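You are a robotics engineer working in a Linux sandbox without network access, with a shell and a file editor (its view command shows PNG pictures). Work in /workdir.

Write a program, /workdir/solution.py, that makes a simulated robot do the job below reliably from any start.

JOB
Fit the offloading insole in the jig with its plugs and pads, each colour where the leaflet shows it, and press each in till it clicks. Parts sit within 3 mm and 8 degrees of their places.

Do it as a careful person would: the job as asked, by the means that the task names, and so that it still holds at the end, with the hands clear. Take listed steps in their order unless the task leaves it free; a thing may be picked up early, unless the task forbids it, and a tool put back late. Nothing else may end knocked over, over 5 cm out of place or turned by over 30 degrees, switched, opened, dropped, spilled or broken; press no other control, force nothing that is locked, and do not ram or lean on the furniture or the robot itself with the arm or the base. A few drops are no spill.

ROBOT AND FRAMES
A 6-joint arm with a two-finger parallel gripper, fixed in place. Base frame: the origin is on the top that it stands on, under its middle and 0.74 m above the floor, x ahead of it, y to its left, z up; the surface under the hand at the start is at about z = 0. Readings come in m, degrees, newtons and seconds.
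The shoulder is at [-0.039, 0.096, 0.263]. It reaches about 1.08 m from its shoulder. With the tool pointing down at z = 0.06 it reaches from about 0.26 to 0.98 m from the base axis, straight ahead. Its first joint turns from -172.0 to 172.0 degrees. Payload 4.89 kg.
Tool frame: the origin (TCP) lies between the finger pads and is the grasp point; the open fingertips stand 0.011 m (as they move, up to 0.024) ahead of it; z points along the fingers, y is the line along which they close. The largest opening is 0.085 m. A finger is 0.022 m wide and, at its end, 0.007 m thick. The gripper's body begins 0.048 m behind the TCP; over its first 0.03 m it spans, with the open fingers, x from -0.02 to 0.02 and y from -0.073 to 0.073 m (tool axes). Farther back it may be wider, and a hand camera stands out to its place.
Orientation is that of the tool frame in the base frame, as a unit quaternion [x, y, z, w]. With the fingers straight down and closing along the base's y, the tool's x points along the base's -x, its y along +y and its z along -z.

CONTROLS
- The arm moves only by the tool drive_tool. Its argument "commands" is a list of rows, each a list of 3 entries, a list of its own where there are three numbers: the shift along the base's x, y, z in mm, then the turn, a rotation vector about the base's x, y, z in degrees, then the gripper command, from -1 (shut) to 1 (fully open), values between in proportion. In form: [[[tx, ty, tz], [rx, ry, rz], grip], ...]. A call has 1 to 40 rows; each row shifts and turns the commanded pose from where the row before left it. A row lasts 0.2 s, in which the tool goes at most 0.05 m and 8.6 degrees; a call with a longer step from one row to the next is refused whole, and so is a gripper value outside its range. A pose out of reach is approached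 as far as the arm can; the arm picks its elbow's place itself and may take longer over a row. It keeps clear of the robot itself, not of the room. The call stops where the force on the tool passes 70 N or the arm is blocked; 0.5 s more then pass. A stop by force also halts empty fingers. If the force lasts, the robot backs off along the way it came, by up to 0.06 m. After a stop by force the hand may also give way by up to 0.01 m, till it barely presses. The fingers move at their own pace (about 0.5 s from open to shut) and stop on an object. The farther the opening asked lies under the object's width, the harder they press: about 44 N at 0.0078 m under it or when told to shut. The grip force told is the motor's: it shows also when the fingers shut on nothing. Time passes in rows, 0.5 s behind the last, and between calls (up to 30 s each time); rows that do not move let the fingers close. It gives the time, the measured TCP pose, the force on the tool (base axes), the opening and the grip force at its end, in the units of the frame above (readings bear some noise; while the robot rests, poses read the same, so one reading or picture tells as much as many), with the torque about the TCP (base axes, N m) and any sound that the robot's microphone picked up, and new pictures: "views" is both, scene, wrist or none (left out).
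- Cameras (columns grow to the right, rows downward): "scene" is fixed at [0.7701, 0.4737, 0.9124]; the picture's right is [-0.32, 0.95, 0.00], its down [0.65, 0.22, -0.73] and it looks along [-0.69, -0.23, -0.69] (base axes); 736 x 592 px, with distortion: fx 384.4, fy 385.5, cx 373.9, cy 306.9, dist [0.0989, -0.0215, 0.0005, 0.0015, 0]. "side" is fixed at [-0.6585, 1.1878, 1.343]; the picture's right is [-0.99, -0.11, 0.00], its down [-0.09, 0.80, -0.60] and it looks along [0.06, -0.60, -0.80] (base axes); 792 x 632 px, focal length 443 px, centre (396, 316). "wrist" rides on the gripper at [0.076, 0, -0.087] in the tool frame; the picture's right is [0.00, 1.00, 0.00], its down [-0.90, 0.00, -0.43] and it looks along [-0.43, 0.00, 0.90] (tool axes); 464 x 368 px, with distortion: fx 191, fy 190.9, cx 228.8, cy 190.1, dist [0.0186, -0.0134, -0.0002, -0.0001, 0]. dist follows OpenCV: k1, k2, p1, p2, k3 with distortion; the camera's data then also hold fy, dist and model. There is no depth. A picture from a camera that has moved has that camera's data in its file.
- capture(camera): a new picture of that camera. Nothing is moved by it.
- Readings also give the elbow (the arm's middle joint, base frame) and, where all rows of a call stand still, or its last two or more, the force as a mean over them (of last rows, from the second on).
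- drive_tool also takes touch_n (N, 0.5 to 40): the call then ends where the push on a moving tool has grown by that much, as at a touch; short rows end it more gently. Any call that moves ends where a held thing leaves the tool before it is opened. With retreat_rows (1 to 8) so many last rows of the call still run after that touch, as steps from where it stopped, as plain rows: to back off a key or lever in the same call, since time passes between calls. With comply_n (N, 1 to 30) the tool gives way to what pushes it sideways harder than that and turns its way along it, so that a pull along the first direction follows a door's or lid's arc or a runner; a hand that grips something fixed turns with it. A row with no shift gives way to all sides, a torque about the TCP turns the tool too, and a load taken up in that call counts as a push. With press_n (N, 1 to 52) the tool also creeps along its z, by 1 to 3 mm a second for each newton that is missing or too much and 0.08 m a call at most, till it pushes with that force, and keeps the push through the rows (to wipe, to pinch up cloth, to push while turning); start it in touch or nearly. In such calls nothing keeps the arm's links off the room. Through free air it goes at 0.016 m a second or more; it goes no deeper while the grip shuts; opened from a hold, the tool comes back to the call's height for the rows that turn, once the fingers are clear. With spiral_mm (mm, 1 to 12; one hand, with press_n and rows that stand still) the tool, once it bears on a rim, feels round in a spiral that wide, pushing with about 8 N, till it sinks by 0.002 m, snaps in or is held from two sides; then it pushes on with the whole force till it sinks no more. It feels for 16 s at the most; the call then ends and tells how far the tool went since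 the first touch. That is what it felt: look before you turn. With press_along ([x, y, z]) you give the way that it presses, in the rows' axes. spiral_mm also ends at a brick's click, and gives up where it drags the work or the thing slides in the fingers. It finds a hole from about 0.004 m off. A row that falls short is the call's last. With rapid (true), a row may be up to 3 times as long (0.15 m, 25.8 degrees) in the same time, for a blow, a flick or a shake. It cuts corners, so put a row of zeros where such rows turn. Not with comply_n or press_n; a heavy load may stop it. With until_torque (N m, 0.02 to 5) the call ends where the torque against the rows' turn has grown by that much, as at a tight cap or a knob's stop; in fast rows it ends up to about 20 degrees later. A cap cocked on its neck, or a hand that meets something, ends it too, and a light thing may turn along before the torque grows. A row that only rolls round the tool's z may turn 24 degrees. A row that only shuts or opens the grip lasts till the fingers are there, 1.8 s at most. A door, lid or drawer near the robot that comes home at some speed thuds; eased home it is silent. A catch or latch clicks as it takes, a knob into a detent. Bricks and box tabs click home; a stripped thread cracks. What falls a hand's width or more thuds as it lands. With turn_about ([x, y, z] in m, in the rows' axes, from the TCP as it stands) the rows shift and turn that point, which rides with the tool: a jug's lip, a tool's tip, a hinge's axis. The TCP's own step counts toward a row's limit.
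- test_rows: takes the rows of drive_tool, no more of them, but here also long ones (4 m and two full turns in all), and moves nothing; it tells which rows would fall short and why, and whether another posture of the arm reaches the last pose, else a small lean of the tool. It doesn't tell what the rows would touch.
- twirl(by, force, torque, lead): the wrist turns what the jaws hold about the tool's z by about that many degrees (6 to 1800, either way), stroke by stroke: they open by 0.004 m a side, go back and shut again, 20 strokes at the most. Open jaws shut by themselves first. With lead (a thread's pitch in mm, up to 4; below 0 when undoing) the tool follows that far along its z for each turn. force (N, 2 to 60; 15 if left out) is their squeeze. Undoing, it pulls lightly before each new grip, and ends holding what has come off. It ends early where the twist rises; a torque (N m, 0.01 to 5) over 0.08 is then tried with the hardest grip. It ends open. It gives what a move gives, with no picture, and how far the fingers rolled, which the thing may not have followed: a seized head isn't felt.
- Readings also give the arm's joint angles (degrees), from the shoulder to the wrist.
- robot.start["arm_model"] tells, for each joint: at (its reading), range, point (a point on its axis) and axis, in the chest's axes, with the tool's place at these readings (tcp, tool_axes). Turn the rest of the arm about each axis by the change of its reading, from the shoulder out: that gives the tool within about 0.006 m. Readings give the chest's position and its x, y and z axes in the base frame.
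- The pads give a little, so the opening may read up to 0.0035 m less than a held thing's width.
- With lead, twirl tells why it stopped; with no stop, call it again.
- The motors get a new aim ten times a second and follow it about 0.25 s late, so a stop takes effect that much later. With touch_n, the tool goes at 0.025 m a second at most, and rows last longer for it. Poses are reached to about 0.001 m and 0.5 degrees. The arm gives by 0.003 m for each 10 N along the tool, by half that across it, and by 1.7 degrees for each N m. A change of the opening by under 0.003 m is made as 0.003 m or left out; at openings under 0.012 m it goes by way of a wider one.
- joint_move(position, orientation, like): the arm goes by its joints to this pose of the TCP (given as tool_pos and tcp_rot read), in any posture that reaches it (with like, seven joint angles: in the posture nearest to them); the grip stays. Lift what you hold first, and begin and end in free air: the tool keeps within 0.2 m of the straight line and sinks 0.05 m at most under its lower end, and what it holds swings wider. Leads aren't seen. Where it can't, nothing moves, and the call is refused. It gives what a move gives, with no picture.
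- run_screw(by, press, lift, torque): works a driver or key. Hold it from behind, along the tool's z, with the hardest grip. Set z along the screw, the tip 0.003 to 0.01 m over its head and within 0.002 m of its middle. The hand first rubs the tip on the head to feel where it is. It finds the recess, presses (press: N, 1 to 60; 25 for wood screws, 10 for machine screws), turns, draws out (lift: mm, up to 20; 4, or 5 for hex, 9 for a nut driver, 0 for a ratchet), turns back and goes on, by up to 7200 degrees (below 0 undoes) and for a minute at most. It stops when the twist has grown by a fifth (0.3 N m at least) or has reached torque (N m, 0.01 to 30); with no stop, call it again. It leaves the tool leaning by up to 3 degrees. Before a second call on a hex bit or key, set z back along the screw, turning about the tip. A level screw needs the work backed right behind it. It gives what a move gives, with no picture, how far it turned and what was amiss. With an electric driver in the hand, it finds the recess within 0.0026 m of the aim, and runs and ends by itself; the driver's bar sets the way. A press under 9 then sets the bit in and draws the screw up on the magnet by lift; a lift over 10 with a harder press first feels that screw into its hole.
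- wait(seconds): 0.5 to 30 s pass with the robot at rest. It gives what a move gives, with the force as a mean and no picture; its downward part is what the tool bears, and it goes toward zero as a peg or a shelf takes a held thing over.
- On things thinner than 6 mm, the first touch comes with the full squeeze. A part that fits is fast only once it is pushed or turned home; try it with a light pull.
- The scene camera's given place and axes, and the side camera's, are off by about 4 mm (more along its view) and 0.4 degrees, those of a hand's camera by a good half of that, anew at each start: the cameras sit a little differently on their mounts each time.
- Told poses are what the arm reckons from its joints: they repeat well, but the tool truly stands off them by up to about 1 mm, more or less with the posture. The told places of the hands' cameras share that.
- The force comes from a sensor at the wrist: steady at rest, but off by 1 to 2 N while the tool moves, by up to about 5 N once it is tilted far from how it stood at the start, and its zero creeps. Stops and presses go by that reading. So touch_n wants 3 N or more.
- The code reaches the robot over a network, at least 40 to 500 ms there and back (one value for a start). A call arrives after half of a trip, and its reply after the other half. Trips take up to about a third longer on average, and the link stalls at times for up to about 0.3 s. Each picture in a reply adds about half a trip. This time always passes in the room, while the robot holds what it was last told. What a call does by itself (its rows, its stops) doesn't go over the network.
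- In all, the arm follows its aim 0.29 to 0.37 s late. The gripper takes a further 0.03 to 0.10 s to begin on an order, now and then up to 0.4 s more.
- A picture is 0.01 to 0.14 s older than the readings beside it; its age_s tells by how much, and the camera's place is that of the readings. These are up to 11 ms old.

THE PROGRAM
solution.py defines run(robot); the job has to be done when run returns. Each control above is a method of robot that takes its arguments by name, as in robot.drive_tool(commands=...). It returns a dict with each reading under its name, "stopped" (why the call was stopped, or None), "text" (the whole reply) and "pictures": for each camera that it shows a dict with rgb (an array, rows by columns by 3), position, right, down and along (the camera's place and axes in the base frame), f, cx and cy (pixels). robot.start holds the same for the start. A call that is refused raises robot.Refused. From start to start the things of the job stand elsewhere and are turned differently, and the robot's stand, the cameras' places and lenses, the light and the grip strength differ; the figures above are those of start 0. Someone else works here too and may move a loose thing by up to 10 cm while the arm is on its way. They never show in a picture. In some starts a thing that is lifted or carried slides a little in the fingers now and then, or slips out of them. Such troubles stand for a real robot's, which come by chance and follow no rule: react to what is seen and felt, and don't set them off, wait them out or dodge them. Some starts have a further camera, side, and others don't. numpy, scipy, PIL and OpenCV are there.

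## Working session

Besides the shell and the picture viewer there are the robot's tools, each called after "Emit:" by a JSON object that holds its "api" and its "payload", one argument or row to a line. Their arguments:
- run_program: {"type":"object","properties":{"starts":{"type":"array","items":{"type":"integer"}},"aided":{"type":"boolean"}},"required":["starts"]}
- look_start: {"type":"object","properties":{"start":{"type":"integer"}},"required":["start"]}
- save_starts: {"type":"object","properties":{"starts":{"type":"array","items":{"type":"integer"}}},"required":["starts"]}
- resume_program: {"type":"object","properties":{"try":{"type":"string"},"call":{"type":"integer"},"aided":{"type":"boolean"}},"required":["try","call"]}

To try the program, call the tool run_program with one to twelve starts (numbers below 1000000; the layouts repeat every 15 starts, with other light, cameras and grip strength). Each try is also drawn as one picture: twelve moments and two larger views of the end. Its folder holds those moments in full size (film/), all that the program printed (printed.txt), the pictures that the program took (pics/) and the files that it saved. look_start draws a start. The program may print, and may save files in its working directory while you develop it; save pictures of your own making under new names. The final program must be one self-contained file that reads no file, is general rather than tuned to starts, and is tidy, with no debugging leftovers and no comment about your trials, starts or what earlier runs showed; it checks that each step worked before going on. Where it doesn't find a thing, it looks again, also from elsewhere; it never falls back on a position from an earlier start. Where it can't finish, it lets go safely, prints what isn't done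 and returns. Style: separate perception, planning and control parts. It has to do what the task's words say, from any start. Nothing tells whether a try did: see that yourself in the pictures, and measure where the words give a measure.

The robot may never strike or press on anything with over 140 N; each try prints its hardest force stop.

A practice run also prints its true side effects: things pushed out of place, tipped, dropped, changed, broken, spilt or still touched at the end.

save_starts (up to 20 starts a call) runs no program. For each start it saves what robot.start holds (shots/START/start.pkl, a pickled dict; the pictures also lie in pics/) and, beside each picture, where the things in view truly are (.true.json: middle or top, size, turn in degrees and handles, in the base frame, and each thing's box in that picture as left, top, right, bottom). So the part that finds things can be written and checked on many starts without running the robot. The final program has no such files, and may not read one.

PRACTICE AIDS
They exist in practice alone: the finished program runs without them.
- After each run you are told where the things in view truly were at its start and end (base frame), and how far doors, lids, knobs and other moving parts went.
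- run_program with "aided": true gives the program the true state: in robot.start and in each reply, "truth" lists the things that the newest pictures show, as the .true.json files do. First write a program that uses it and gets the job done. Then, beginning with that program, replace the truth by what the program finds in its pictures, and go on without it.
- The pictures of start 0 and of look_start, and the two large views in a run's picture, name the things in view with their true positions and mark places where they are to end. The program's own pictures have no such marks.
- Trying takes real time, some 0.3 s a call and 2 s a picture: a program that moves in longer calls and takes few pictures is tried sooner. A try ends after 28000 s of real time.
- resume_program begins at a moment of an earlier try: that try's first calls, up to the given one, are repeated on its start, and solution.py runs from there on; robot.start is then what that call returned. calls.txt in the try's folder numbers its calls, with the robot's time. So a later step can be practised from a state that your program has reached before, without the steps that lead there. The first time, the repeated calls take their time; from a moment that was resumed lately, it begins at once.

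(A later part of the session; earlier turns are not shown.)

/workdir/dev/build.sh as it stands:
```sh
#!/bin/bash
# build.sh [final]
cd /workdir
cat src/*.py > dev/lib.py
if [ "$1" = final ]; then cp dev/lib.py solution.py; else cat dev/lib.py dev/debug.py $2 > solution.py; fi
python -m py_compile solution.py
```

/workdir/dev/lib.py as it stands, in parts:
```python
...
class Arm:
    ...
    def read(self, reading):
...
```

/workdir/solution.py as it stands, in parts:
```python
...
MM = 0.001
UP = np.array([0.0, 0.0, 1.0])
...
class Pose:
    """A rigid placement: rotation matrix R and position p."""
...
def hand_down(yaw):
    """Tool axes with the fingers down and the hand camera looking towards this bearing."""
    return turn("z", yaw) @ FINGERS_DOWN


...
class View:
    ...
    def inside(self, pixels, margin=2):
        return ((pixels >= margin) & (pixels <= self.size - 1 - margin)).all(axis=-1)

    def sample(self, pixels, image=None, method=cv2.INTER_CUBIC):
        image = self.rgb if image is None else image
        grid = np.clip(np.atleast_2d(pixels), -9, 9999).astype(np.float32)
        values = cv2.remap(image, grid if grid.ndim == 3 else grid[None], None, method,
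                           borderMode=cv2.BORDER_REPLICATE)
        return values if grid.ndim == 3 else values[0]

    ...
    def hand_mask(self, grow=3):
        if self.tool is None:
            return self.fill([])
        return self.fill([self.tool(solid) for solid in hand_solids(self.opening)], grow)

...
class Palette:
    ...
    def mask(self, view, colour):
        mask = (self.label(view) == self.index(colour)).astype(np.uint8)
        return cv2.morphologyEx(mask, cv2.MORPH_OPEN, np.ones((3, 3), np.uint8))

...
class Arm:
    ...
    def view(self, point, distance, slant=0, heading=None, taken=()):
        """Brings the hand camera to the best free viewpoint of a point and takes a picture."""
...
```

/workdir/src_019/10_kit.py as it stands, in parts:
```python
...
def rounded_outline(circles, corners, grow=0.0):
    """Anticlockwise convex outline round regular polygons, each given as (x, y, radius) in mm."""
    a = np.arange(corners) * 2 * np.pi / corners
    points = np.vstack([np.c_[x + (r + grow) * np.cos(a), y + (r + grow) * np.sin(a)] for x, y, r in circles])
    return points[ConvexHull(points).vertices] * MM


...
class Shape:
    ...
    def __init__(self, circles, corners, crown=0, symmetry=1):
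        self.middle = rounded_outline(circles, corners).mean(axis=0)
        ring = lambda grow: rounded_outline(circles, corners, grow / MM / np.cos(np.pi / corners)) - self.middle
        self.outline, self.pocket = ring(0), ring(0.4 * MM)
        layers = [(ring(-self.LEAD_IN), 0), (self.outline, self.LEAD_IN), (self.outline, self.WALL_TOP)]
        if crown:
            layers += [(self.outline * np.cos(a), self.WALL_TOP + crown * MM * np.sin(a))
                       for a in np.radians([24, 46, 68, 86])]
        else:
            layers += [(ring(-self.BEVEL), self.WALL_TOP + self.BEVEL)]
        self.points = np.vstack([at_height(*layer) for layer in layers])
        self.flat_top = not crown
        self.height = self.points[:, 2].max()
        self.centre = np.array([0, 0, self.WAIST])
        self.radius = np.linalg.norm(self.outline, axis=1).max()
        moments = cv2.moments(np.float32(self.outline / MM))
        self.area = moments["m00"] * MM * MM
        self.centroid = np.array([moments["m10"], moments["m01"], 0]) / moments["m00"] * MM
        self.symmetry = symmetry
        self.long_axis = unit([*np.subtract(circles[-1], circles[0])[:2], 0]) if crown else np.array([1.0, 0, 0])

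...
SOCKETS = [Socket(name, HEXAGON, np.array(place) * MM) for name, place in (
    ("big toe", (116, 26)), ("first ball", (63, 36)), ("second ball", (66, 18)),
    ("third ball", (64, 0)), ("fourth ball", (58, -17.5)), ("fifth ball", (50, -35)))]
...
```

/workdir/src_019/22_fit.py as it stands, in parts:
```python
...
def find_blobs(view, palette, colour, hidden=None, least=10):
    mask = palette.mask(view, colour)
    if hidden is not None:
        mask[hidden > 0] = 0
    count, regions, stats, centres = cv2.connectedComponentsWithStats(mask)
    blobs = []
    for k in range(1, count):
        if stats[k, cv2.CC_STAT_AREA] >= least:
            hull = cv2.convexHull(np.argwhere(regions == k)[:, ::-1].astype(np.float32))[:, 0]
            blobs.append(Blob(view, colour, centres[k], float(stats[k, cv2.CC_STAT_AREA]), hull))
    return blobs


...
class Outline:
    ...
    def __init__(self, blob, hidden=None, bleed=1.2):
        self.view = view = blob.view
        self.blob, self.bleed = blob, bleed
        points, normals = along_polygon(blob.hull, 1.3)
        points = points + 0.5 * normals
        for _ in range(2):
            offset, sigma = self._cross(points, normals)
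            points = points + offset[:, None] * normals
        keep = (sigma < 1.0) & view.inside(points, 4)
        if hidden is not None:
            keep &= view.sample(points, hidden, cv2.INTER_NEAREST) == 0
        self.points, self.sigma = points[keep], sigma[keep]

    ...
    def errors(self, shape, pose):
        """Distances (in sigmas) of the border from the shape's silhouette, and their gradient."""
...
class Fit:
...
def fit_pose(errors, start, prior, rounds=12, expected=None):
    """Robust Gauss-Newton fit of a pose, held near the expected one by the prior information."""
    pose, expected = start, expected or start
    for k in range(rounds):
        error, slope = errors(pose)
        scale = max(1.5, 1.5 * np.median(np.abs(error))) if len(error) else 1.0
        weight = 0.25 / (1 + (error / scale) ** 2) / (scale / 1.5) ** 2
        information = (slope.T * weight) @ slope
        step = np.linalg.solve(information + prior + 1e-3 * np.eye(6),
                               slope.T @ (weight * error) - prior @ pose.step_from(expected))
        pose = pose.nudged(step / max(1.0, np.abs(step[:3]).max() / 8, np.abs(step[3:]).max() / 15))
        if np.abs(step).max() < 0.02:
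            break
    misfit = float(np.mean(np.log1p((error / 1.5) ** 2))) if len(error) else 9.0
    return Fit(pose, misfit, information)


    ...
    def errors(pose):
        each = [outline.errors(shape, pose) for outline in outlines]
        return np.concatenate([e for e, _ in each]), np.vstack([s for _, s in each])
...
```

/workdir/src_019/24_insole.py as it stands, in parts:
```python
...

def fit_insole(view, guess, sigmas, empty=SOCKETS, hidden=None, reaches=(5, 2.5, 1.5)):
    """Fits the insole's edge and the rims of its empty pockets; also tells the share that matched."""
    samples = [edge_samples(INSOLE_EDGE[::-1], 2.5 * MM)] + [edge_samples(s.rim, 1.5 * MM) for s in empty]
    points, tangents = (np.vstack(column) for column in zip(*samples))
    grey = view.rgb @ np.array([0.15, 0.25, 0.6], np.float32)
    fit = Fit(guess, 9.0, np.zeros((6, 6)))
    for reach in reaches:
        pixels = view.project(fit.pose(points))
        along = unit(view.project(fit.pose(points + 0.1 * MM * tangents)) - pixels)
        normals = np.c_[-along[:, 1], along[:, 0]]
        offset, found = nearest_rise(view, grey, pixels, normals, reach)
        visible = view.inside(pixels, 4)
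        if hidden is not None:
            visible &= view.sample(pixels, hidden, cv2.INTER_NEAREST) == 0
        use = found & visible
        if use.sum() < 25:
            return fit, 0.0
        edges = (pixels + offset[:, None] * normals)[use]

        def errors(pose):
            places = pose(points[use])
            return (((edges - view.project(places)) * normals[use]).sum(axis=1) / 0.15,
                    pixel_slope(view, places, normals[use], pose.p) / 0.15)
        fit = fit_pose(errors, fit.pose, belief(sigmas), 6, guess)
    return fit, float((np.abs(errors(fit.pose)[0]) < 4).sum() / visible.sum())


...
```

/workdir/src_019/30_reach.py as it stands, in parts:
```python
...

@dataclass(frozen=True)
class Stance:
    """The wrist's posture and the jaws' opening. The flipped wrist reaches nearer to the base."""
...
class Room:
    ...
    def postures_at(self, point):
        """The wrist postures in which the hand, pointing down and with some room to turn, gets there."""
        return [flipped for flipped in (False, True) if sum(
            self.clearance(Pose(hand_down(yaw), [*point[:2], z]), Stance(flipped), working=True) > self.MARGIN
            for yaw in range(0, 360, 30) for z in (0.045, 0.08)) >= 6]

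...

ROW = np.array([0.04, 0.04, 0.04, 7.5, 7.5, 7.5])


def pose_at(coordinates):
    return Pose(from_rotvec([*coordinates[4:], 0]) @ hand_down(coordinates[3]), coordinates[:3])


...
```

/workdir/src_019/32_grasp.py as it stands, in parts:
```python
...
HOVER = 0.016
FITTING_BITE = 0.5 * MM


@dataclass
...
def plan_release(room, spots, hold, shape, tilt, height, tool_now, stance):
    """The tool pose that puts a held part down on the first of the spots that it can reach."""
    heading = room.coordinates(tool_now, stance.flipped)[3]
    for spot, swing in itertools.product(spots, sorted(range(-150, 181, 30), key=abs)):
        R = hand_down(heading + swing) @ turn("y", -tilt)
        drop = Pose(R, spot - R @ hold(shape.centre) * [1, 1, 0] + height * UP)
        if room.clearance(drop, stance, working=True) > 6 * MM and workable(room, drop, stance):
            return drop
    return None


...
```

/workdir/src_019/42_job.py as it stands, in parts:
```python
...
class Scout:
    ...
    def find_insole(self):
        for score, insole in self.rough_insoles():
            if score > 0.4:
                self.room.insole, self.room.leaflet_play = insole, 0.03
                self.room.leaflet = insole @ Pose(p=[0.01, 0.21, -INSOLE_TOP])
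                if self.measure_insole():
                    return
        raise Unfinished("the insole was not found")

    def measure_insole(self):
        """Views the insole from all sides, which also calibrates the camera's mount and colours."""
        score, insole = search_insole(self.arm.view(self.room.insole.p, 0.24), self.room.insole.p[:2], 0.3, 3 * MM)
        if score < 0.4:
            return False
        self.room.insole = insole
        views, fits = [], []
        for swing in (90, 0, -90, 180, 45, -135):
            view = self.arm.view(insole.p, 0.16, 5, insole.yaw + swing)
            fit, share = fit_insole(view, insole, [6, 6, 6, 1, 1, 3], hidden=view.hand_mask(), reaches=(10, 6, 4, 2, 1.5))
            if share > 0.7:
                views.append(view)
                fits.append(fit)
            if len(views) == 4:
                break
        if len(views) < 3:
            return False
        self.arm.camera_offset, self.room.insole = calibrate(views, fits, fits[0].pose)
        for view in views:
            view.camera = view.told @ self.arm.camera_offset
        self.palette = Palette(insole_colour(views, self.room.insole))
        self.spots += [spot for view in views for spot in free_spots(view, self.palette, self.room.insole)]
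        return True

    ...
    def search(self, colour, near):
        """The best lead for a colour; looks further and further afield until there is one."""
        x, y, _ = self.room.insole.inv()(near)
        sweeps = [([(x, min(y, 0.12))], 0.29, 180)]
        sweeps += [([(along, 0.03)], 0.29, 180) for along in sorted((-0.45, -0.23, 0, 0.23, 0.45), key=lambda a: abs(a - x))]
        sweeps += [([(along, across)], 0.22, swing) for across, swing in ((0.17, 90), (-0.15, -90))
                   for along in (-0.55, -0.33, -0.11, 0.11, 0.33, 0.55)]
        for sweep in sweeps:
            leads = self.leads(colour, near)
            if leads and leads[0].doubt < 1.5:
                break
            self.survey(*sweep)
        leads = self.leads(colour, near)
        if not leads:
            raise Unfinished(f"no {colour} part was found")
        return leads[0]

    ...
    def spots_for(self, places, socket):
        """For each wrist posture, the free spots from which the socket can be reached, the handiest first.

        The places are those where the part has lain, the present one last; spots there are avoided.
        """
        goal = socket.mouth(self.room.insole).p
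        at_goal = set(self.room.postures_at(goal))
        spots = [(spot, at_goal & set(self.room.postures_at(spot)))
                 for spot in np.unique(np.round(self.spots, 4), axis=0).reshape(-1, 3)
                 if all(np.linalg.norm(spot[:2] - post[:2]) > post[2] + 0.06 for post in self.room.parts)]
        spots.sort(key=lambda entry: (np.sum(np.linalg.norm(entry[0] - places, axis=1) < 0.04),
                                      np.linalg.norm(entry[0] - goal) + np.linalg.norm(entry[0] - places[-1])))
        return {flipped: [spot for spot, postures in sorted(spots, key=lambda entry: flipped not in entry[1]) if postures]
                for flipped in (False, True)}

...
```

```bash
cd /workdir && cat src/44_fitter.py; cat dev/debug.py
```

```text
# ======================================================================================
# Control: the job
# ======================================================================================

class Fitter:
    """Takes the parts to their sockets and presses them home."""

    ATTEMPTS = 14
    SQUEEZE = 7 * MM
    ENTRY = 2.9 * MM
    MOST_FORCE = 57
    STIFFNESS = 10 / (3 * MM)

    def __init__(self, arm, scout):
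        self.arm, self.scout, self.room = arm, scout, arm.room
        self.in_hand = None

    def fit(self, socket, colour):
        """Fits one part till it clicks; one that lies awkwardly is first set upright."""
        near, places, failed, nudged = socket.mouth(self.room.insole).p, [], [], False
        for _ in range(self.ATTEMPTS):
            try:
                lead = self.scout.search(colour, near)
                near = lead.position
                if np.linalg.norm((near - socket.middle(self.room.insole))[:2]) < 6 * MM and not nudged:
                    nudged = True
                    self.hover_over(socket)
                    return self.press(socket, colour)
                self.arm.set_posture(self.posture(near, socket))
                part = self.scout.measure(lead)
                now = self.arm.tool, self.arm.flipped
                plan = plan_fitting(part, socket, self.room, *now, failed) if part.upright else None
                if plan is not None:
                    self.take(part, plan, failed)
                    self.insert(socket, plan)
                    return self.press(socket, colour)
                places.append(part.position)
                plan = plan_moving(part, self.room, self.scout.spots_for(places, socket), *now, failed)
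                if plan is None:
                    raise Setback(f"there is no room to grip the {colour} part")
                self.take(part, plan, failed)
                near, nudged = self.put_down(plan.drop), False
            except Setback as setback:
                print(f"{socket.name}: {setback}; trying again")
                near = self.recover(socket, near)
                if isinstance(setback, InsoleMoved):
                    self.scout.relocate_insole()
        raise Unfinished(f"the {colour} part could not be fitted")

    def posture(self, position, socket):
        """Whether to flip the wrist so as to reach a part and, if it can be, its socket too."""
        at_part, at_socket = (self.room.postures_at(p) for p in (position, socket.middle(self.room.insole)))
        if not at_part:
            return bool(np.linalg.norm(position[:2]) < 0.5)
        return min(at_part, key=lambda flipped: (flipped not in at_socket, flipped != self.arm.flipped))

    def take(self, part, plan, failed):
        """Grips a part and lifts it; a plan that fails in this is added to the failed ones."""
        arm = self.arm
        failed.append(plan)
        self.scout.expect(part.colour, part.position)
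        arm.set_posture(plan.stance.flipped)
        arm.go(backed_off(plan.pick), plan.stance.opening)
        if arm.feel(plan.pick, force=5) < 2.5 * MM:
            arm.grip(plan.width - self.SQUEEZE)
        if not arm.holds(plan.width):
            arm.grip(plan.stance.opening)
            arm.line(backed_off(plan.pick))
            raise Setback(f"the {part.colour} part wasn't gripped")
        self.scout.keep(self.scout.sightings[:-1])
        self.in_hand = (part, plan)
        plan.hold = plan.hold.shifted(arm.tool.inv()(plan.pick.p) * [1, 0, 1])
        arm.line(backed_off(plan.pick), 0.01)
        self.check_hold()
        failed.pop()

    def check_hold(self):
        part, plan = self.in_hand
        if not self.arm.holds(plan.width):
            raise Setback(f"the {part.colour} part slipped")

    def put_down(self, drop):
        """Lowers the held part till it touches, lets go, and tells where it lies."""
        arm, (part, plan) = self.arm, self.in_hand
        arm.go(drop.shifted(APPROACH * UP))
        arm.feel(drop.shifted(-0.8 * MM * UP), 12 * MM)
        place = arm.tool(plan.hold(part.shape.centre))
        self.let_go(plan.width + 10 * MM)
        arm.line(backed_off(arm.commanded, 0.02).shifted(0.02 * UP), 0.01)
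        self.scout.expect(part.colour, place)
        return place

    def let_go(self, opening):
        self.arm.grip(min(opening, MAX_OPENING))
        self.in_hand = None

    def recover(self, socket, near):
        """Frees the hand after a setback and tells where to look for the part next."""
        if self.in_hand is None:
            return near
        arm, (part, plan) = self.arm, self.in_hand
        _, tilt, height = best_release(part.shape, plan.hold, plan.width)
        spots = self.scout.spots_for([arm.tool.p], socket)[arm.flipped]
        drop = plan_release(self.room, spots, plan.hold, part.shape, tilt, height - 2 * MM, arm.tool, plan.stance)
        for place in (drop or plan.pick, plan.pick):
            if arm.reading["finger_force"] > 4:
                with contextlib.suppress(Setback):
                    return self.put_down(place)
        if arm.reading["finger_force"] > 4:
            arm.feel(Pose(arm.tool.R, [*arm.tool.p[:2], fingertip_reach(plan.width)]), 0.03)
            self.let_go(plan.width + 10 * MM)
            arm.rise(0.04)
        self.in_hand, place = None, np.r_[arm.tool([0, 0, 0.024])[:2], LYING_HEIGHT]
        self.scout.expect(part.colour, place)
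        return place

    def measure_hold(self, view, leeway, clutter=0):
        """The held part's pose in the hand from a picture; None if it isn't within a leeway of the known one."""
        part, plan = self.in_hand
        hold = fit_held(view, part.shape, plan.hold, clutter)
        return hold if hold is not None and abs(hold.p[0] - plan.hold.p[0]) < leeway else None

    def aim(self, socket, plan):
        """From a picture of both, the tool pose that puts the held part in its socket's mouth.

        Rims behind the part can confuse its outline, so a doubtful look is repeated from elsewhere.
        """
        arm, shape = self.arm, socket.shape
        for back in (3 * MM, 10 * MM, -4 * MM):
            arm.line(plan.drop.shifted(HOVER * UP - back * plan.drop.R[:, 0]), 0.008)
            self.check_hold()
            view = arm.look()
            hidden = view.hand_mask() | view.fill([(view.tool @ plan.hold)(shape.points)], 5)
            fit, share = fit_insole(view, self.room.insole, [1.5, 1.5, 0.4, 0.1, 0.1, 0.3], self.scout.empty, hidden)
            if share < 0.6:
                raise InsoleMoved("the insole isn't where it was")
            hold = self.measure_hold(view, 1.2 * MM, rim_mask(view, fit.pose))
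            if hold is not None:
                plan.hold = plan.hold.nudged(hold.step_from(plan.hold) / 2)
                held, mouth = view.tool @ plan.hold, socket.mouth(fit.pose)
                spin = turn("z", wrap(mouth.yaw - held.yaw, 360 / shape.symmetry))
                return Pose(spin @ view.tool.R, mouth.p + spin @ (view.tool.p - held.p))
        raise Setback("the part has shifted in the fingers")

    def insert(self, socket, plan):
        """Brings the held part into the mouth of its pocket and lets go."""
        arm = self.arm
        hold = self.measure_hold(arm.look(), 1.8 * MM)
        if hold is None:
            raise Setback("the part doesn't sit in the fingers as planned")
        plan.hold = hold
        arm.go(plan.drop.shifted(APPROACH * UP))
        if not self.enter(self.aim(socket, plan)):
            arm.rise(HOVER, 4 * MM)
            raise Setback("the part doesn't enter its pocket")
        self.check_hold()
        self.let_go(plan.width + 6 * MM)
        arm.rise(socket.shape.height + 8 * MM, 0.008)

    def enter(self, mouth):
        """Lowers the part past the rim, circling while it bears on it; tells whether it is in.

        A load that circling doesn't shift, at some depth, is that of the fingertips on a neighbour.
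        """
        arm, rest = self.arm, self.arm.upward_force
        arm.line_up(mouth.shifted(3 * MM * UP))
        arm.drive([lift((mouth.p[2] - self.ENTRY - arm.commanded.p[2]) / 4)] * 4)
        if arm.upward_force - rest < 2.5 and mouth.p[2] - arm.tool.p[2] > 1.8 * MM:
            return True
        for radius, depth in ((1.3, 1.9 * MM), (1.9, 1.5 * MM), (2.6, 1.5 * MM)):
            self.check_hold()
            ease = lift(max(0.0, arm.upward_force - rest - 5) / self.STIFFNESS)
            arm.drive([ease, *circling(radius), -ease, lift(0)])
            if mouth.p[2] - arm.tool.p[2] > depth:
                return True
        return False

    def hover_over(self, socket):
        """Brings the empty hand over a socket."""
        arm, point = self.arm, socket.middle(self.room.insole)
        arm.set_posture(self.posture(point, socket))
        heading = self.room.coordinates(arm.tool, arm.flipped)[3]
        tools = [Pose(hand_down(heading + swing), point + 0.025 * UP) for swing in sorted(range(-150, 181, 30), key=abs)]
        tool = next((tool for tool in tools if workable(self.room, tool, Stance(arm.flipped))), tools[0])
        arm.go(tool.shifted(APPROACH * UP), REST_OPENING)

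    def press(self, socket, colour):
        """Presses the part with the shut fingertips, harder by degrees, till it clicks."""
        arm, clicks, middle = self.arm, self.arm.clicks, socket.middle(self.room.insole)
        seated = Pose(arm.commanded.R, middle + (socket.shape.height - POCKET_DEPTH + fingertip_reach(0)) * UP)
        arm.asked = 0.0
        arm.drive(arm.steps_to(seated.shifted(0.015 * UP), 0.008) + [lift(0)] * 2)
        rest = arm.upward_force
        if not self.bed_in(seated):
            arm.rise(0.03)
            self.scout.expect(colour, middle)
            raise Setback("the part lies askew on its pocket")
        for _ in range(9):
            missing = self.MOST_FORCE - (arm.upward_force - rest)
            if arm.clicks > clicks or missing < 4:
                break
            arm.drive([lift(-min(10, missing) / self.STIFFNESS / 2)] * 2)
        arm.line(seated.shifted(0.035 * UP), 0.012)
        self.scout.filled.append(socket)
        self.scout.keep([s for s in self.scout.sightings if np.linalg.norm((s.position - middle)[:2]) > 8 * MM])
        if arm.clicks == clicks:
            raise Unfinished(f"the {colour} part was pressed, but no click was heard")

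    def bed_in(self, seated):
        """Feels for the part and nudges it while it stands too high; tells whether it has sunk in."""
        arm = self.arm
        for x, y in ((3, 0), (-3, 0), (0, 3), (0, -3), (0, 0)):
            if arm.feel(seated.shifted(-2 * MM * UP), 0.01, 5) < 6 * MM:
                return True
            slide = np.r_[seated.R @ [x, y, 0], 0, 0, 0]
            arm.drive([lift(-2 * MM)] * 2 + [slide, lift(0), lift(8 * MM), -slide])
        return False


def fit_all(steps, fitter, scout):
    """Works through the steps, looks the insole over, and returns the sockets that are done."""
    done = set()
    for _ in range(2):
        for socket, colour in steps:
            if socket in done:
                continue
            try:
                fitter.fit(socket, colour)
                done.add(socket)
                print(f"{socket.name}: the {colour} part clicked in")
            except (Unfinished, Setback) as reason:
                print(f"{socket.name}: {reason}")
        with contextlib.suppress(Setback):
            done -= scout.lacking(steps)
        if len(done) == len(steps):
            break
        scout.start_afresh(done)
    return done


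def run(robot):
    arm, done = Arm(robot), set()
    scout = Scout(arm)
    try:
        scout.find_insole()
        steps = scout.read_leaflet()
        scout.survey_boards()
        done = fit_all(steps, Fitter(arm, scout), scout)
    except (Unfinished, Setback) as reason:
        print(f"Stopped: {reason}")
    undone = [socket.name for socket in SOCKETS if socket not in done]
    print("Not done: " + ", ".join(undone) if undone else "All parts are fitted.")


# ---- development tracing -----------------------------------------------------------
import pickle as _pickle, time as _time, traceback as _tb, sys as _sys
np.set_printoptions(precision=2, suppress=True, linewidth=200)
_LOG = []; _A = []
def _say(*a): print(f"[{_A[0].reading['time']:6.1f} #{len(_LOG):3d}]", *a)
def _wrap(owner, name, after):
    f = owner[name] if isinstance(owner, dict) else getattr(owner, name)
    def g(*a, **k):
        r = f(*a, **k); after(r, *a, **k); return r
    if isinstance(owner, dict): owner[name] = g
    else: setattr(owner, name, g)
G = globals()
_init = Arm.__init__
def _i(self, robot): _A.append(self); _init(self, robot)
Arm.__init__ = _i
_look = Arm.look
def _l(self):
    r = self.robot.capture(camera="wrist"); pic = r["pictures"]["wrist"]; v = self.hand_view(pic)
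    _LOG.append(dict(tag=_sys._getframe(2 if _sys._getframe(1).f_code.co_name == 'view' else 1).f_code.co_name, pic=pic, p=v.tool.p, R=v.tool.R, w=v.opening, cam=(v.camera.R, v.camera.p), q=self.reading['joint angles'], truth=r.get('truth')))
    return v
Arm.look = _l
_META = {}
def _cal(r, *a): _say('calibrate', (_A[0].mount @ r[0]).step_from(_A[0].mount), r[1].p / MM, round(r[1].yaw, 2)); _META['insole'] = (r[1].R, r[1].p)
_wrap(G, 'calibrate', _cal)
_wrap(G, 'insole_colour', lambda r, *a: (_say('white', r), _META.update(white=r)))
_wrap(G, 'search_insole', lambda r, *a: _say('search', round(r[0], 2), r[1].p, round(r[1].yaw)))
_wrap(G, 'locate_leaflet', lambda r, *a: _say('leaflet', r and (r.p / MM, round(r.yaw, 1))))
_wrap(G, 'read_colours', lambda r, *a: _say('colours', r and list(r.values())[:6]))
_wrap(Scout, 'survey_boards', lambda r, s: _say('sightings', ' '.join(f"{x.colour}({x.position[0]:.3f},{x.position[1]:.3f})d{x.doubt:.1f}" for x in s.sightings), 'spots', len(s.spots), 'heaps', len(s.room.heaps)))
_wrap(G, 'fit_part', lambda r, sh, o: _say('fit', o[0].blob.colour, r[0](sh.centre) / MM, 'yaw %.1f tilt %.1f misfit %.2f low %.1f' % (r[0].yaw, r[0].tilt, r[1], r[0](sh.points)[:, 2].min() / MM)))
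_wrap(G, 'right_way_up', lambda r, sh, p, o: _say('  way up %.2f at %.3f' % (r, np.linalg.norm(o.view.camera.p - p(sh.centre)))))
def _d(t): return f"{t.p/MM} lean {angle_between(t.R[:,2],-UP):.0f} dip {np.degrees(np.arcsin(-t.R[2,0])):.0f} head {Pose(t.R@FINGERS_DOWN).yaw:.0f}"
_wrap(G, 'plan_fitting', lambda r, *a: r or _say('  no direct plan'))
_wrap(G, 'plan_moving', lambda r, part, *a: _say('  move', r and f"{_d(r.pick)} -> {_d(r.drop)} w {r.width/MM:.1f} open {r.stance.opening/MM:.1f} flipped {r.stance.flipped} hold {r.hold(part.shape.centre)/MM} result tilt {(r.drop@r.hold).tilt:.0f}"))
_wrap(G, 'fit_held', lambda r, v, sh, h, *a: (_say('  held', r and r.step_from(h)), _LOG[-1].update(hold=(h.R, h.p))))
_wrap(G, 'fit_insole', lambda r, v, g, *a, **k: _sys._getframe(2).f_code.co_name in ('aim', 'relocate_insole') and _say('  insole', r[0].pose.step_from(_A[0].room.insole), 'share %.2f' % r[1]))
def _aim(r, s, *a): _META['mouth'] = r; None
_wrap(Fitter, 'aim', _aim)
_wrap(Arm, 'drive', lambda r, s, *a, **k: _sys._getframe(2).f_code.co_name == 'enter' and _say('  entry', len(a[0]), s.tool.step_from(_META['mouth'])[[0,1,2,5]], s.reading['force'], s.reading['ft_torque']))
_wrap(Room, 'explore', lambda r, s, a, b, c: _say('  explore', r and len(r), a, b))
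_wrap(Arm, 'accepts', lambda r, s, p: r or _say('  refused', _d(p[-1])))
_wrap(Arm, 'feel', lambda r, s, *a, **k: r and _say('  feel in', _sys._getframe(2).f_code.co_name, 'short %.1f' % (r / MM), s.reading['force']))
_wrap(Arm, 'grip', lambda r, s, w: _sys._getframe(2).f_code.co_name == 'take' and _say('  grip asked %.1f reads %.1f force %.0f' % (w / MM, s.opening / MM, s.reading['finger_force'])))
def _rd(r, s, reading):
    h = [l for l in reading['text'].splitlines() if l.startswith('heard')]
    st = s.halted
    if h: _say('  ', h, reading['force'], 'z %.1f' % (reading['tool_pos'][2] / MM))
    if st and 'as much as was asked' not in st and 'sank and' not in st: _say('  STOP', st[:150], reading['tool_pos'], reading['joint angles'])
_wrap(Arm, 'read', _rd)
_wrap(Scout, 'lacking', lambda r, *a: _say('lacking', [s.name for s in r]))
_sp = Arm.set_posture
def _s(self, f):
    if f != self.flipped: _say('flip to', f)
    _sp(self, f)
Arm.set_posture = _s
_run = run
def run(robot):
    t = _time.process_time()
    try: _run(robot)
    except Exception: print(_tb.format_exc())
    _say('end; cpu %.0f' % (_time.process_time() - t))
    _META.pop('mouth', None)
    for l in _LOG: l['meta'] = _META
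    _pickle.dump(_LOG, open('log.pkl', 'wb'))
```

```bash
cd /workdir && cp -r src src_020pre && (python3 -m pyflakes --version; python3 -m pycodestyle --version; python3 -m flake8 --version) 2>&1 | head; awk 'length>120 {print FILENAME": "FNR": "length}' src/*.py; for f in src/*.py; do echo $f $(head -3 $f | grep -c '^$') $(tail -2 $f | grep -c '^$'); done
python3 - <<'E'
import ast,re,collections
src=open('/workdir/dev/lib.py').read()
t=ast.parse(src)
names=set()
for n in ast.walk(t):
    if isinstance(n,(ast.FunctionDef,ast.ClassDef)): names.add(n.name)
    elif isinstance(n,ast.Name) and isinstance(n.ctx,ast.Store): names.add(n.id)
    elif isinstance(n,ast.Attribute) and isinstance(n.ctx,ast.Store): names.add(n.attr)
    elif isinstance(n,ast.arg): names.add(n.arg)
for n in sorted(names):
    c=len(re.findall(r'\b'+re.escape(n)+r'\b',src))
    if c<2: print('once:',n)
# unused locals
for f in ast.walk(t):
    if isinstance(f,ast.FunctionDef):
        st=set();ld=set()
        for n in ast.walk(f):
            if isinstance(n,ast.Name): (st if isinstance(n.ctx,ast.Store) else ld).add(n.id)
            elif isinstance(n,ast.arg): st.add(n.arg)
        u=st-ld-{'_','self'}
        if u: print(f.name,u)
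# attributes stored never loaded
sa=set();la=set()
for n in ast.walk(t):
    if isinstance(n,ast.Attribute): (sa if isinstance(n.ctx,ast.Store) else la).add(n.attr)
print('attrs',sa-la)
E
```

```text
python3.13: No module named pyflakes
python3.13: No module named pycodestyle
python3.13: No module named flake8
src/42_job.py: 49: 122
src/42_job.py: 133: 125
src/42_job.py: 210: 122
src/44_fitter.py: 185: 121
src/00_head.py 1 1
src/10_kit.py 1 0
src/20_see.py 1 0
src/22_fit.py 1 0
src/24_insole.py 1 0
src/26_leaflet.py 2 0
src/28_parts.py 2 0
src/30_reach.py 2 0
src/32_grasp.py 2 0
src/40_arm.py 2 0
src/42_job.py 2 0
src/44_fitter.py 2 0
once: __call__
once: __matmul__
fit_pose {'k'}
attrs set()
```

```bash
cd /workdir && python3 - <<'E'
import re
def sub(path, old, new):
    s=open(path).read(); assert s.count(old)==1,(path,old,s.count(old)); open(path,'w').write(s.replace(old,new))
sub('src/22_fit.py','''    for k in range(rounds):
        error, slope = errors(pose)''','''    for _ in range(rounds):
        error, slope = errors(pose)''')
sub('src/30_reach.py','''ROW = np.array([0.04, 0.04, 0.04, 7.5, 7.5, 7.5])


def pose_at''','''def pose_at''')
sub('src/30_reach.py','''@dataclass(frozen=True)
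class Stance:''','''ROW = np.array([0.04, 0.04, 0.04, 7.5, 7.5, 7.5])


@dataclass(frozen=True)
class Stance:''')
sub('src/42_job.py','''            fit, share = fit_insole(view, insole, [6, 6, 6, 1, 1, 3], hidden=view.hand_mask(), reaches=(10, 6, 4, 2, 1.5))
''','''            fit, share = fit_insole(view, insole, [6, 6, 6, 1, 1, 3], SOCKETS, view.hand_mask(), (10, 6, 4, 2, 1.5))
''')
sub('src/24_insole.py','def fit_insole(view, guess, sigmas, empty=SOCKETS, hidden=None, reaches=(5, 2.5, 1.5)):','def fit_insole(view, guess, sigmas, empty, hidden, reaches=(5, 2.5, 1.5)):')
sub('src/24_insole.py','''        visible = view.inside(pixels, 4)
        if hidden is not None:
            visible &= view.sample(pixels, hidden, cv2.INTER_NEAREST) == 0
''','''        visible = view.inside(pixels, 4) & (view.sample(pixels, hidden, cv2.INTER_NEAREST) == 0)
''')
sub('src/42_job.py','''        sweeps += [([(along, 0.03)], 0.29, 180) for along in sorted((-0.45, -0.23, 0, 0.23, 0.45), key=lambda a: abs(a - x))]
''','''        sweeps += [([(along, 0.03)], 0.29, 180)
                   for along in sorted((-0.45, -0.23, 0, 0.23, 0.45), key=lambda along: abs(along - x))]
''')
sub('src/42_job.py','''        spots = [(spot, at_goal & set(self.room.postures_at(spot)))
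                 for spot in np.unique(np.round(self.spots, 4), axis=0).reshape(-1, 3)
                 if all(np.linalg.norm(spot[:2] - post[:2]) > post[2] + 0.06 for post in self.room.parts)]
''','''        spots = [(spot, at_goal & set(self.room.postures_at(spot)))
                 for spot in np.unique(np.round(self.spots, 4), axis=0).reshape(-1, 3)
                 if all(np.linalg.norm(spot[:2] - post[:2]) > post[2] + 0.06 for post in self.room.parts)]
        spots = [(spot, postures) for spot, postures in spots if postures]
''')
sub('src/42_job.py','''[spot for spot, postures in sorted(spots, key=lambda entry: flipped not in entry[1]) if postures]''','''[spot for spot, _ in sorted(spots, key=lambda entry: flipped not in entry[1])]''')
sub('src/44_fitter.py','''        tools = [Pose(hand_down(heading + swing), point + 0.025 * UP) for swing in sorted(range(-150, 181, 30), key=abs)]
''','''        tools = [Pose(hand_down(heading + swing), point + 0.025 * UP) for swing in SWINGS]
''')
sub('src/32_grasp.py','''itertools.product(spots, sorted(range(-150, 181, 30), key=abs))''','''itertools.product(spots, SWINGS)''')
sub('src/32_grasp.py','''FITTING_BITE = 0.5 * MM
''','''FITTING_BITE = 0.5 * MM
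SWINGS = sorted(range(-150, 181, 30), key=abs)
''')
sub('src/42_job.py','''                if self.measure_insole():
                    return
''','''                with contextlib.suppress(Setback):
                    if self.measure_insole():
                        return
''')
sub('src/10_kit.py','''        ring = lambda grow: rounded_outline(circles, corners, grow / MM / np.cos(np.pi / corners)) - self.middle
        self.outline''','''
        def ring(grow):
            return rounded_outline(circles, corners, grow / MM / np.cos(np.pi / corners)) - self.middle

        self.outline''')
import glob
for i,f in enumerate(sorted(glob.glob('src/*.py'))):
    s=open(f).read().strip('\n')+'\n'
    open(f,'w').write(('\n\n' if i else '')+s)
E
dev/build.sh final && awk 'length>120 {print FILENAME": "FNR": "length}' solution.py; python3 -c "import solution; print('ok')"; grep -n "^ *#" solution.py; wc solution.py; grep -n "hidden=None\|hidden is not None" solution.py; grep -n "find_blobs(\|Outline(" solution.py
```

```text
ok
23:# ======================================================================================
24:# Geometry: poses
25:# ======================================================================================
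109:# ======================================================================================
110:# Geometry: the hand and the kit
111:# ======================================================================================
202:# Colours as log(red / green), log(blue / green) and brightness, all relative to the insole's.
248:# The leaflet's frame lies on the table under the middle of its lower edge, with y to its back.
255:# ======================================================================================
256:# Perception: pictures and colours
257:# ======================================================================================
382:# ======================================================================================
383:# Perception: outlines and pose fitting
384:# ======================================================================================
517:# ======================================================================================
518:# Perception: the insole and the hand camera's mount
519:# ======================================================================================
624:# ======================================================================================
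625:# Perception: the leaflet
626:# ======================================================================================
683:# ======================================================================================
684:# Perception: loose parts
685:# ======================================================================================
929:# ======================================================================================
930:# Planning: reach, clearance and routes
931:# ======================================================================================
1204:# ======================================================================================
1205:# Planning: grasps
1206:# ======================================================================================
1418:# ======================================================================================
1419:# Control: the arm
1420:# ======================================================================================
1607:# ======================================================================================
1608:# Control: finding the kit and its parts
1609:# ======================================================================================
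1852:# ======================================================================================
1853:# Control: the job
1854:# ======================================================================================
  2103  11818 102304 solution.py
396:def find_blobs(view, palette, colour, hidden=None, least=10):
398:    if hidden is not None:
425:    def __init__(self, blob, hidden=None, bleed=1.2):
434:        if hidden is not None:
396:def find_blobs(view, palette, colour, hidden=None, least=10):
646:            blobs = find_blobs(view, palette, colour, view.hand_mask())
709:        for blob in find_blobs(view, palette, colour, hidden):
845:            outline = Outline(Blob(view, "", hull.mean(axis=0), 0.0, hull), hidden, bleed=0)
1771:        outlines = [Outline(target.blob, view.hand_mask())]
1797:        near = [blob for blob in find_blobs(view, self.palette, blobs[0].colour, view.hand_mask(),
1802:        outlines.append(Outline(min(near, key=lambda blob: np.linalg.norm(blob.pixel - pixel)), view.hand_mask()))
```

```bash
cd /workdir && python3 - <<'E'
def sub(path, old, new):
    s=open(path).read(); assert s.count(old)==1,(path,old,s.count(old)); open(path,'w').write(s.replace(old,new))
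sub('src/22_fit.py','def find_blobs(view, palette, colour, hidden=None, least=10):','def find_blobs(view, palette, colour, hidden, least=10):')
sub('src/22_fit.py','''    if hidden is not None:
        mask[hidden > 0] = 0
''','''    mask[hidden > 0] = 0
''')
sub('src/22_fit.py','def __init__(self, blob, hidden=None, bleed=1.2):','def __init__(self, blob, hidden, bleed=1.2):')
sub('src/22_fit.py','''        keep = (sigma < 1.0) & view.inside(points, 4)
        if hidden is not None:
            keep &= view.sample(points, hidden, cv2.INTER_NEAREST) == 0
''','''        keep = (sigma < 1.0) & view.inside(points, 4) & (view.sample(points, hidden, cv2.INTER_NEAREST) == 0)
''')
E
dev/build.sh final && awk 'length>120 {print FILENAME": "FNR": "length}' solution.py; python3 -c "import solution; print('ok')"; diff -r src_019 src | grep -c '^[<>]'; cp -r src src_020; md5sum solution.py
```

```text
ok
53
73aa2ef5db6ed684c11157ff21b56f73  solution.py
```

Emit:
{"api": "run_program", "payload": {
  "starts": [105,106,107,108,109]
}}

```text
start 105: the program ran to its end; ended at 998 s after 570 calls; force stops 0; side effects: none; picture: runs/020_start105/film.png
truly, at the start (base frame, m): heel plug middle [0.375, 0.432, 0.013], turned -105.0 degrees; arch pad middle [0.398, 0.647, 0.016], turned -133.0 degrees; side wedge middle [0.304, -0.144, 0.014], turned 37.0 degrees; forefoot dome middle [0.383, -0.205, 0.015], turned 71.0 degrees; toe bar middle [0.245, 0.624, 0.014], turned -140.0 degrees; soft plug middle [0.263, -0.038, 0.013], turned 58.0 degrees; medium plug middle [0.289, 0.59, 0.013], turned -65.0 degrees; firm plug middle [0.326, -0.199, 0.013], turned -157.0 degrees; firm plug middle [0.189, 0.498, 0.013], turned -78.0 degrees; medium plug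 middle [0.185, -0.052, 0.013], turned -110.0 degrees; soft plug middle [0.192, 0.633, 0.013], turned -159.0 degrees; insole left board middle [0.263, 0.574, 0.004], turned -93.0 degrees; blue shorts middle [0.562, 0.647, 0.032], its own corners (two of the hem, then the upper outer ends) [[0.602, 0.606, 0.001], [0.574, 0.733, 0.002], [0.525, 0.698, 0.002], [0.515, 0.562, 0.001]], the middle of its top edge [0.455, 0.65, 0.004], 23% lying open; insole leaflet middle [0.537, 0.215, 0.133], turned -90.0 degrees; offloading insole middle [0.221, 0.23, 0.017], turned -90.0 degrees; insole jig middle [0.225, 0.23, 0.01], turned -90.0 degrees
truly, at the end (base frame, m): heel plug middle [0.221, 0.338, 0.019], turned -108.0 degrees; arch pad middle [0.235, 0.262, 0.023], turned -90.0 degrees; side wedge middle [0.199, 0.265, 0.021], turned -90.0 degrees; forefoot dome middle [0.221, 0.206, 0.022], turned -90.0 degrees; toe bar middle [0.212, 0.138, 0.021], turned -90.0 degrees; soft plug middle [0.247, 0.114, 0.019], turned 91.0 degrees; medium plug middle [0.186, 0.18, 0.019], turned -90.0 degrees; firm plug middle [0.203, 0.172, 0.019], turned -151.0 degrees; firm plug middle [0.221, 0.166, 0.019], turned -92.0 degrees; medium plug middle [0.239, 0.164, 0.019], turned -88.0 degrees; soft plug middle [0.257, 0.167, 0.019], turned -151.0 degrees; offloading insole middle [0.221, 0.23, 0.017], turned -90.0 degrees; insole jig middle [0.225, 0.23, 0.01], turned -90.0 degrees; insole leaflet middle [0.537, 0.215, 0.133], turned -90.0 degrees; insole right board middle [0.26, -0.092, 0.004], turned -90.0 degrees; insole left board middle [0.263, 0.574, 0.004], turned -93.0 degrees
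big toe: the red part clicked in
first ball: the red part clicked in
second ball: the yellow part wasn't gripped; trying again
second ball: the yellow part clicked in
fifth ball: the yellow part clicked in
third ball: the blue part clicked in
fourth ball: the blue part clicked in
heel: the pink part clicked in
side wedge: the purple part clicked in
arch: the green part clicked in
toe bar: the orange part clicked in
forefoot dome: the teal part clicked in
All parts are fitted.

start 106: the program ran to its end; ended at 1208 s after 711 calls; force stops 0; side effects: none; picture: runs/020_start106/film.png
truly, at the start (base frame, m): heel plug middle [0.328, 0.611, 0.013], turned -18.0 degrees; arch pad middle [0.399, 0.572, 0.015], turned -21.0 degrees; side wedge middle [0.307, -0.144, 0.014], turned 4.0 degrees; forefoot dome middle [0.36, 0.048, 0.014], turned -102.0 degrees; toe bar middle [0.221, 0.613, 0.014], turned 42.0 degrees; soft plug middle [0.384, -0.013, 0.013], turned 131.0 degrees; medium plug middle [0.319, 0.689, 0.013], turned 120.0 degrees; firm plug middle [0.348, -0.236, 0.007], turned -160.0 degrees; firm plug middle [0.183, 0.489, 0.013], turned -78.0 degrees; medium plug middle [0.185, -0.052, 0.013], turned -110.0 degrees; soft plug middle [0.127, 0.637, 0.013], turned -112.0 degrees; insole left board middle [0.256, 0.565, 0.004], turned -93.0 degrees; offloading insole middle [0.221, 0.23, 0.017], turned -90.0 degrees; insole jig middle [0.225, 0.23, 0.01], turned -90.0 degrees; insole leaflet middle [0.528, 0.228, 0.133], turned -86.0 degrees
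truly, at the end (base frame, m): heel plug middle [0.22, 0.338, 0.019], turned -18.0 degrees; arch pad middle [0.235, 0.262, 0.023], turned -89.0 degrees; side wedge middle [0.199, 0.265, 0.021], turned -89.0 degrees; forefoot dome middle [0.221, 0.206, 0.022], turned -90.0 degrees; toe bar middle [0.212, 0.138, 0.021], turned -89.0 degrees; soft plug middle [0.248, 0.114, 0.019], turned 150.0 degrees; medium plug middle [0.186, 0.179, 0.019], turned 90.0 degrees; firm plug middle [0.204, 0.172, 0.019], turned -90.0 degrees; firm plug middle [0.221, 0.166, 0.019], turned -90.0 degrees; medium plug middle [0.239, 0.164, 0.019], turned -91.0 degrees; soft plug middle [0.257, 0.167, 0.019], turned -150.0 degrees; offloading insole middle [0.221, 0.23, 0.017], turned -90.0 degrees; insole jig middle [0.225, 0.23, 0.01], turned -90.0 degrees; insole leaflet middle [0.528, 0.228, 0.133], turned -86.0 degrees; insole right board middle [0.26, -0.092, 0.004], turned -90.0 degrees; insole left board middle [0.256, 0.565, 0.004], turned -93.0 degrees
big toe: the red part clicked in
first ball: the red part clicked in
second ball: the yellow part clicked in
fifth ball: the yellow part clicked in
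third ball: the blue part clicked in
fourth ball: the blue part wasn't gripped; trying again
fourth ball: the blue part wasn't gripped; trying again
fourth ball: the blue part clicked in
heel: the pink part clicked in
side wedge: the part has shifted in the fingers; trying again
side wedge: the purple part clicked in
arch: the green part clicked in
toe bar: the orange part clicked in
forefoot dome: the teal part clicked in
All parts are fitted.

start 107: the program ran to its end; ended at 851 s after 514 calls; force stops 0; side effects: none; picture: runs/020_start107/film.png
truly, at the start (base frame, m): heel plug middle [0.307, 0.865, 0.013], turned -63.0 degrees; arch pad middle [0.303, 0.783, 0.016], turned 147.0 degrees; side wedge middle [0.328, 0.101, 0.014], turned 25.0 degrees; forefoot dome middle [0.401, -0.017, 0.012], turned -117.0 degrees; toe bar middle [0.234, 0.879, 0.014], turned -32.0 degrees; soft plug middle [0.388, 0.077, 0.013], turned -131.0 degrees; medium plug middle [0.352, 0.89, 0.013], turned -28.0 degrees; firm plug middle [0.305, -0.036, 0.005], turned 84.0 degrees; firm plug middle [0.193, 0.679, 0.013], turned -72.0 degrees; medium plug middle [0.185, 0.148, 0.013], turned -110.0 degrees; soft plug middle [0.081, 0.711, 0.005], turned 154.0 degrees; offloading insole middle [0.221, 0.43, 0.017], turned -90.0 degrees; insole jig middle [0.225, 0.43, 0.01], turned -90.0 degrees
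truly, at the end (base frame, m): heel plug middle [0.221, 0.538, 0.019], turned -74.0 degrees; arch pad middle [0.235, 0.463, 0.023], turned -90.0 degrees; side wedge middle [0.199, 0.466, 0.021], turned -90.0 degrees; forefoot dome middle [0.221, 0.406, 0.022], turned -89.0 degrees; toe bar middle [0.212, 0.339, 0.021], turned -90.0 degrees; soft plug middle [0.248, 0.314, 0.019], turned -150.0 degrees; medium plug middle [0.187, 0.38, 0.019], turned -30.0 degrees; firm plug middle [0.222, 0.366, 0.019], turned 90.0 degrees; firm plug middle [0.204, 0.372, 0.019], turned -30.0 degrees; medium plug middle [0.24, 0.364, 0.019], turned -89.0 degrees; soft plug middle [0.258, 0.367, 0.019], turned 151.0 degrees; offloading insole middle [0.221, 0.43, 0.017], turned -90.0 degrees; insole jig middle [0.225, 0.43, 0.01], turned -90.0 degrees; insole leaflet middle [0.525, 0.464, 0.133], turned -89.0 degrees; insole right board middle [0.26, 0.108, 0.004], turned -90.0 degrees; insole left board middle [0.259, 0.763, 0.004], turned -87.0 degrees
big toe: the red part clicked in
first ball: the red part clicked in
second ball: the yellow part clicked in
fifth ball: the yellow part clicked in
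third ball: the blue part clicked in
fourth ball: the blue part isn't where it was; trying again
fourth ball: the blue part clicked in
heel: the pink part clicked in
side wedge: the purple part clicked in
arch: the green part clicked in
toe bar: the orange part clicked in
forefoot dome: the teal part clicked in
All parts are fitted.

start 108: the program ran to its end; ended at 1042 s after 709 calls; force stops 0; side effects: none; picture: runs/020_start108/film.png
truly, at the start (base frame, m): heel plug middle [0.244, -0.813, 0.013], turned -5.0 degrees; arch pad middle [0.145, -0.908, 0.012], turned -76.0 degrees; side wedge middle [0.26, -0.223, 0.014], turned 35.0 degrees; forefoot dome middle [0.255, -0.055, 0.015], turned 89.0 degrees; toe bar middle [0.325, -0.847, 0.014], turned -76.0 degrees; soft plug middle [0.145, -0.292, 0.005], turned 136.0 degrees; medium plug middle [0.206, -0.685, 0.013], turned 138.0 degrees; firm plug middle [0.174, -0.139, 0.013], turned -128.0 degrees; firm plug middle [0.364, -0.715, 0.013], turned 105.0 degrees; medium plug middle [0.388, -0.186, 0.013], turned 76.0 degrees; soft plug middle [0.404, -0.857, 0.013], turned -179.0 degrees; offloading insole middle [0.329, -0.48, 0.017], turned 90.0 degrees; insole jig middle [0.325, -0.48, 0.01], turned 90.0 degrees; insole right board middle [0.309, -0.154, 0.004], turned 96.0 degrees; insole leaflet middle [0.012, -0.444, 0.133], turned 89.0 degrees
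truly, at the end (base frame, m): heel plug middle [0.33, -0.588, 0.019], turned 0.0 degrees; arch pad middle [0.315, -0.513, 0.023], turned 90.0 degrees; side wedge middle [0.351, -0.516, 0.021], turned 90.0 degrees; forefoot dome middle [0.329, -0.456, 0.022], turned 91.0 degrees; toe bar middle [0.338, -0.389, 0.021], turned 90.0 degrees; soft plug middle [0.303, -0.364, 0.019], turned 150.0 degrees; medium plug middle [0.364, -0.43, 0.019], turned 149.0 degrees; firm plug middle [0.347, -0.422, 0.019], turned -93.0 degrees; firm plug middle [0.329, -0.416, 0.019], turned 90.0 degrees; medium plug middle [0.311, -0.414, 0.019], turned 89.0 degrees; soft plug middle [0.293, -0.417, 0.019], turned 150.0 degrees; offloading insole middle [0.329, -0.48, 0.017], turned 90.0 degrees; insole jig middle [0.325, -0.48, 0.01], turned 90.0 degrees; insole leaflet middle [0.012, -0.444, 0.133], turned 89.0 degrees; insole left board middle [0.294, -0.795, 0.004], turned 90.0 degrees; insole right board middle [0.309, -0.154, 0.004], turned 96.0 degrees
big toe: the red part clicked in
first ball: the arm didn't get there (stopped in row 4: the held thing left the tool; the commanded pose is now the measured one); trying again
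first ball: the red part clicked in
second ball: the part has shifted in the fingers; trying again
second ball: the yellow part clicked in
fifth ball: the yellow part clicked in
third ball: the blue part clicked in
fourth ball: the blue part clicked in
heel: the arm didn't get there (stopped in row 8: the held thing left the tool; the commanded pose is now the measured one); trying again
heel: the pink part was pressed, but no click was heard
side wedge: the purple part clicked in
arch: the green part clicked in
toe bar: the orange part clicked in
forefoot dome: the teal part clicked in
heel: the pink part clicked in
All parts are fitted.

start 109: the program ran to its end; ended at 836 s after 548 calls; force stops 0; side effects: none; picture: runs/020_start109/film.png
truly, at the start (base frame, m): heel plug middle [0.871, -0.283, 0.013], turned 150.0 degrees; arch pad middle [0.835, -0.409, 0.015], turned -19.0 degrees; side wedge middle [0.184, -0.39, 0.014], turned 119.0 degrees; forefoot dome middle [0.284, -0.346, 0.015], turned -6.0 degrees; toe bar middle [0.934, -0.169, 0.014], turned -28.0 degrees; soft plug middle [0.063, -0.263, 0.013], turned 180.0 degrees; medium plug middle [0.946, -0.372, 0.013], turned -18.0 degrees; firm plug middle [0.143, -0.265, 0.013], turned 49.0 degrees; firm plug middle [0.726, -0.208, 0.013], turned -160.0 degrees; medium plug middle [0.198, -0.185, 0.013], turned 160.0 degrees; soft plug middle [0.873, -0.232, 0.013], turned 113.0 degrees; insole leaflet middle [0.452, -0.542, 0.133], turned 179.0 degrees; offloading insole middle [0.48, -0.221, 0.017], turned -180.0 degrees; insole jig middle [0.48, -0.225, 0.01], turned -180.0 degrees; insole right board middle [0.158, -0.26, 0.004], turned -180.0 degrees
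truly, at the end (base frame, m): heel plug middle [0.588, -0.221, 0.019], turned 135.0 degrees; arch pad middle [0.513, -0.235, 0.023], turned -180.0 degrees; side wedge middle [0.516, -0.199, 0.021], turned 180.0 degrees; forefoot dome middle [0.456, -0.221, 0.022], turned 180.0 degrees; toe bar middle [0.389, -0.212, 0.021], turned 180.0 degrees; soft plug middle [0.364, -0.247, 0.019], turned 179.0 degrees; medium plug middle [0.431, -0.186, 0.019], turned 0.0 degrees; firm plug middle [0.416, -0.221, 0.019], turned 117.0 degrees; firm plug middle [0.423, -0.204, 0.019], turned -120.0 degrees; medium plug middle [0.414, -0.239, 0.019], turned -179.0 degrees; soft plug middle [0.417, -0.257, 0.019], turned 120.0 degrees; offloading insole middle [0.48, -0.221, 0.017], turned 180.0 degrees; insole jig middle [0.48, -0.225, 0.01], turned -180.0 degrees; insole leaflet middle [0.452, -0.542, 0.133], turned 179.0 degrees; insole right board middle [0.158, -0.26, 0.004], turned -180.0 degrees; insole left board middle [0.812, -0.27, 0.004], turned -175.0 degrees
big toe: the red part wasn't gripped; trying again
big toe: the red part isn't where it was; trying again
big toe: the red part clicked in
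first ball: the red part clicked in
second ball: the yellow part clicked in
fifth ball: the yellow part clicked in
third ball: the blue part clicked in
fourth ball: the blue part clicked in
heel: the pink part clicked in
side wedge: the purple part clicked in
arch: the part has shifted in the fingers; trying again
arch: the green part clicked in
toe bar: the orange part clicked in
forefoot dome: the teal part clicked in
All parts are fitted.
```

```bash
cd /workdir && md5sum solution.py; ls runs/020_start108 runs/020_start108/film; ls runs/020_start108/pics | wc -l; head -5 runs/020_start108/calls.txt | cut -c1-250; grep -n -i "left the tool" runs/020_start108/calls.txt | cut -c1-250
```

```text
73aa2ef5db6ed684c11157ff21b56f73  solution.py
runs/020_start108:
calls.txt
film
film.png
pics
printed.txt
solution.py

runs/020_start108/film:
00_0s.png
01_50s.png
02_77s.png
03_117s.png
04_170s.png
05_254s.png
06_323s.png
07_445s.png
08_622s.png
09_809s.png
10_906s.png
11_1042s.png
288
1 1.3 s test_rows
2 2.8 s drive_tool
3 2.9 s capture
4 3.5 s test_rows
5 9.0 s drive_tool
```

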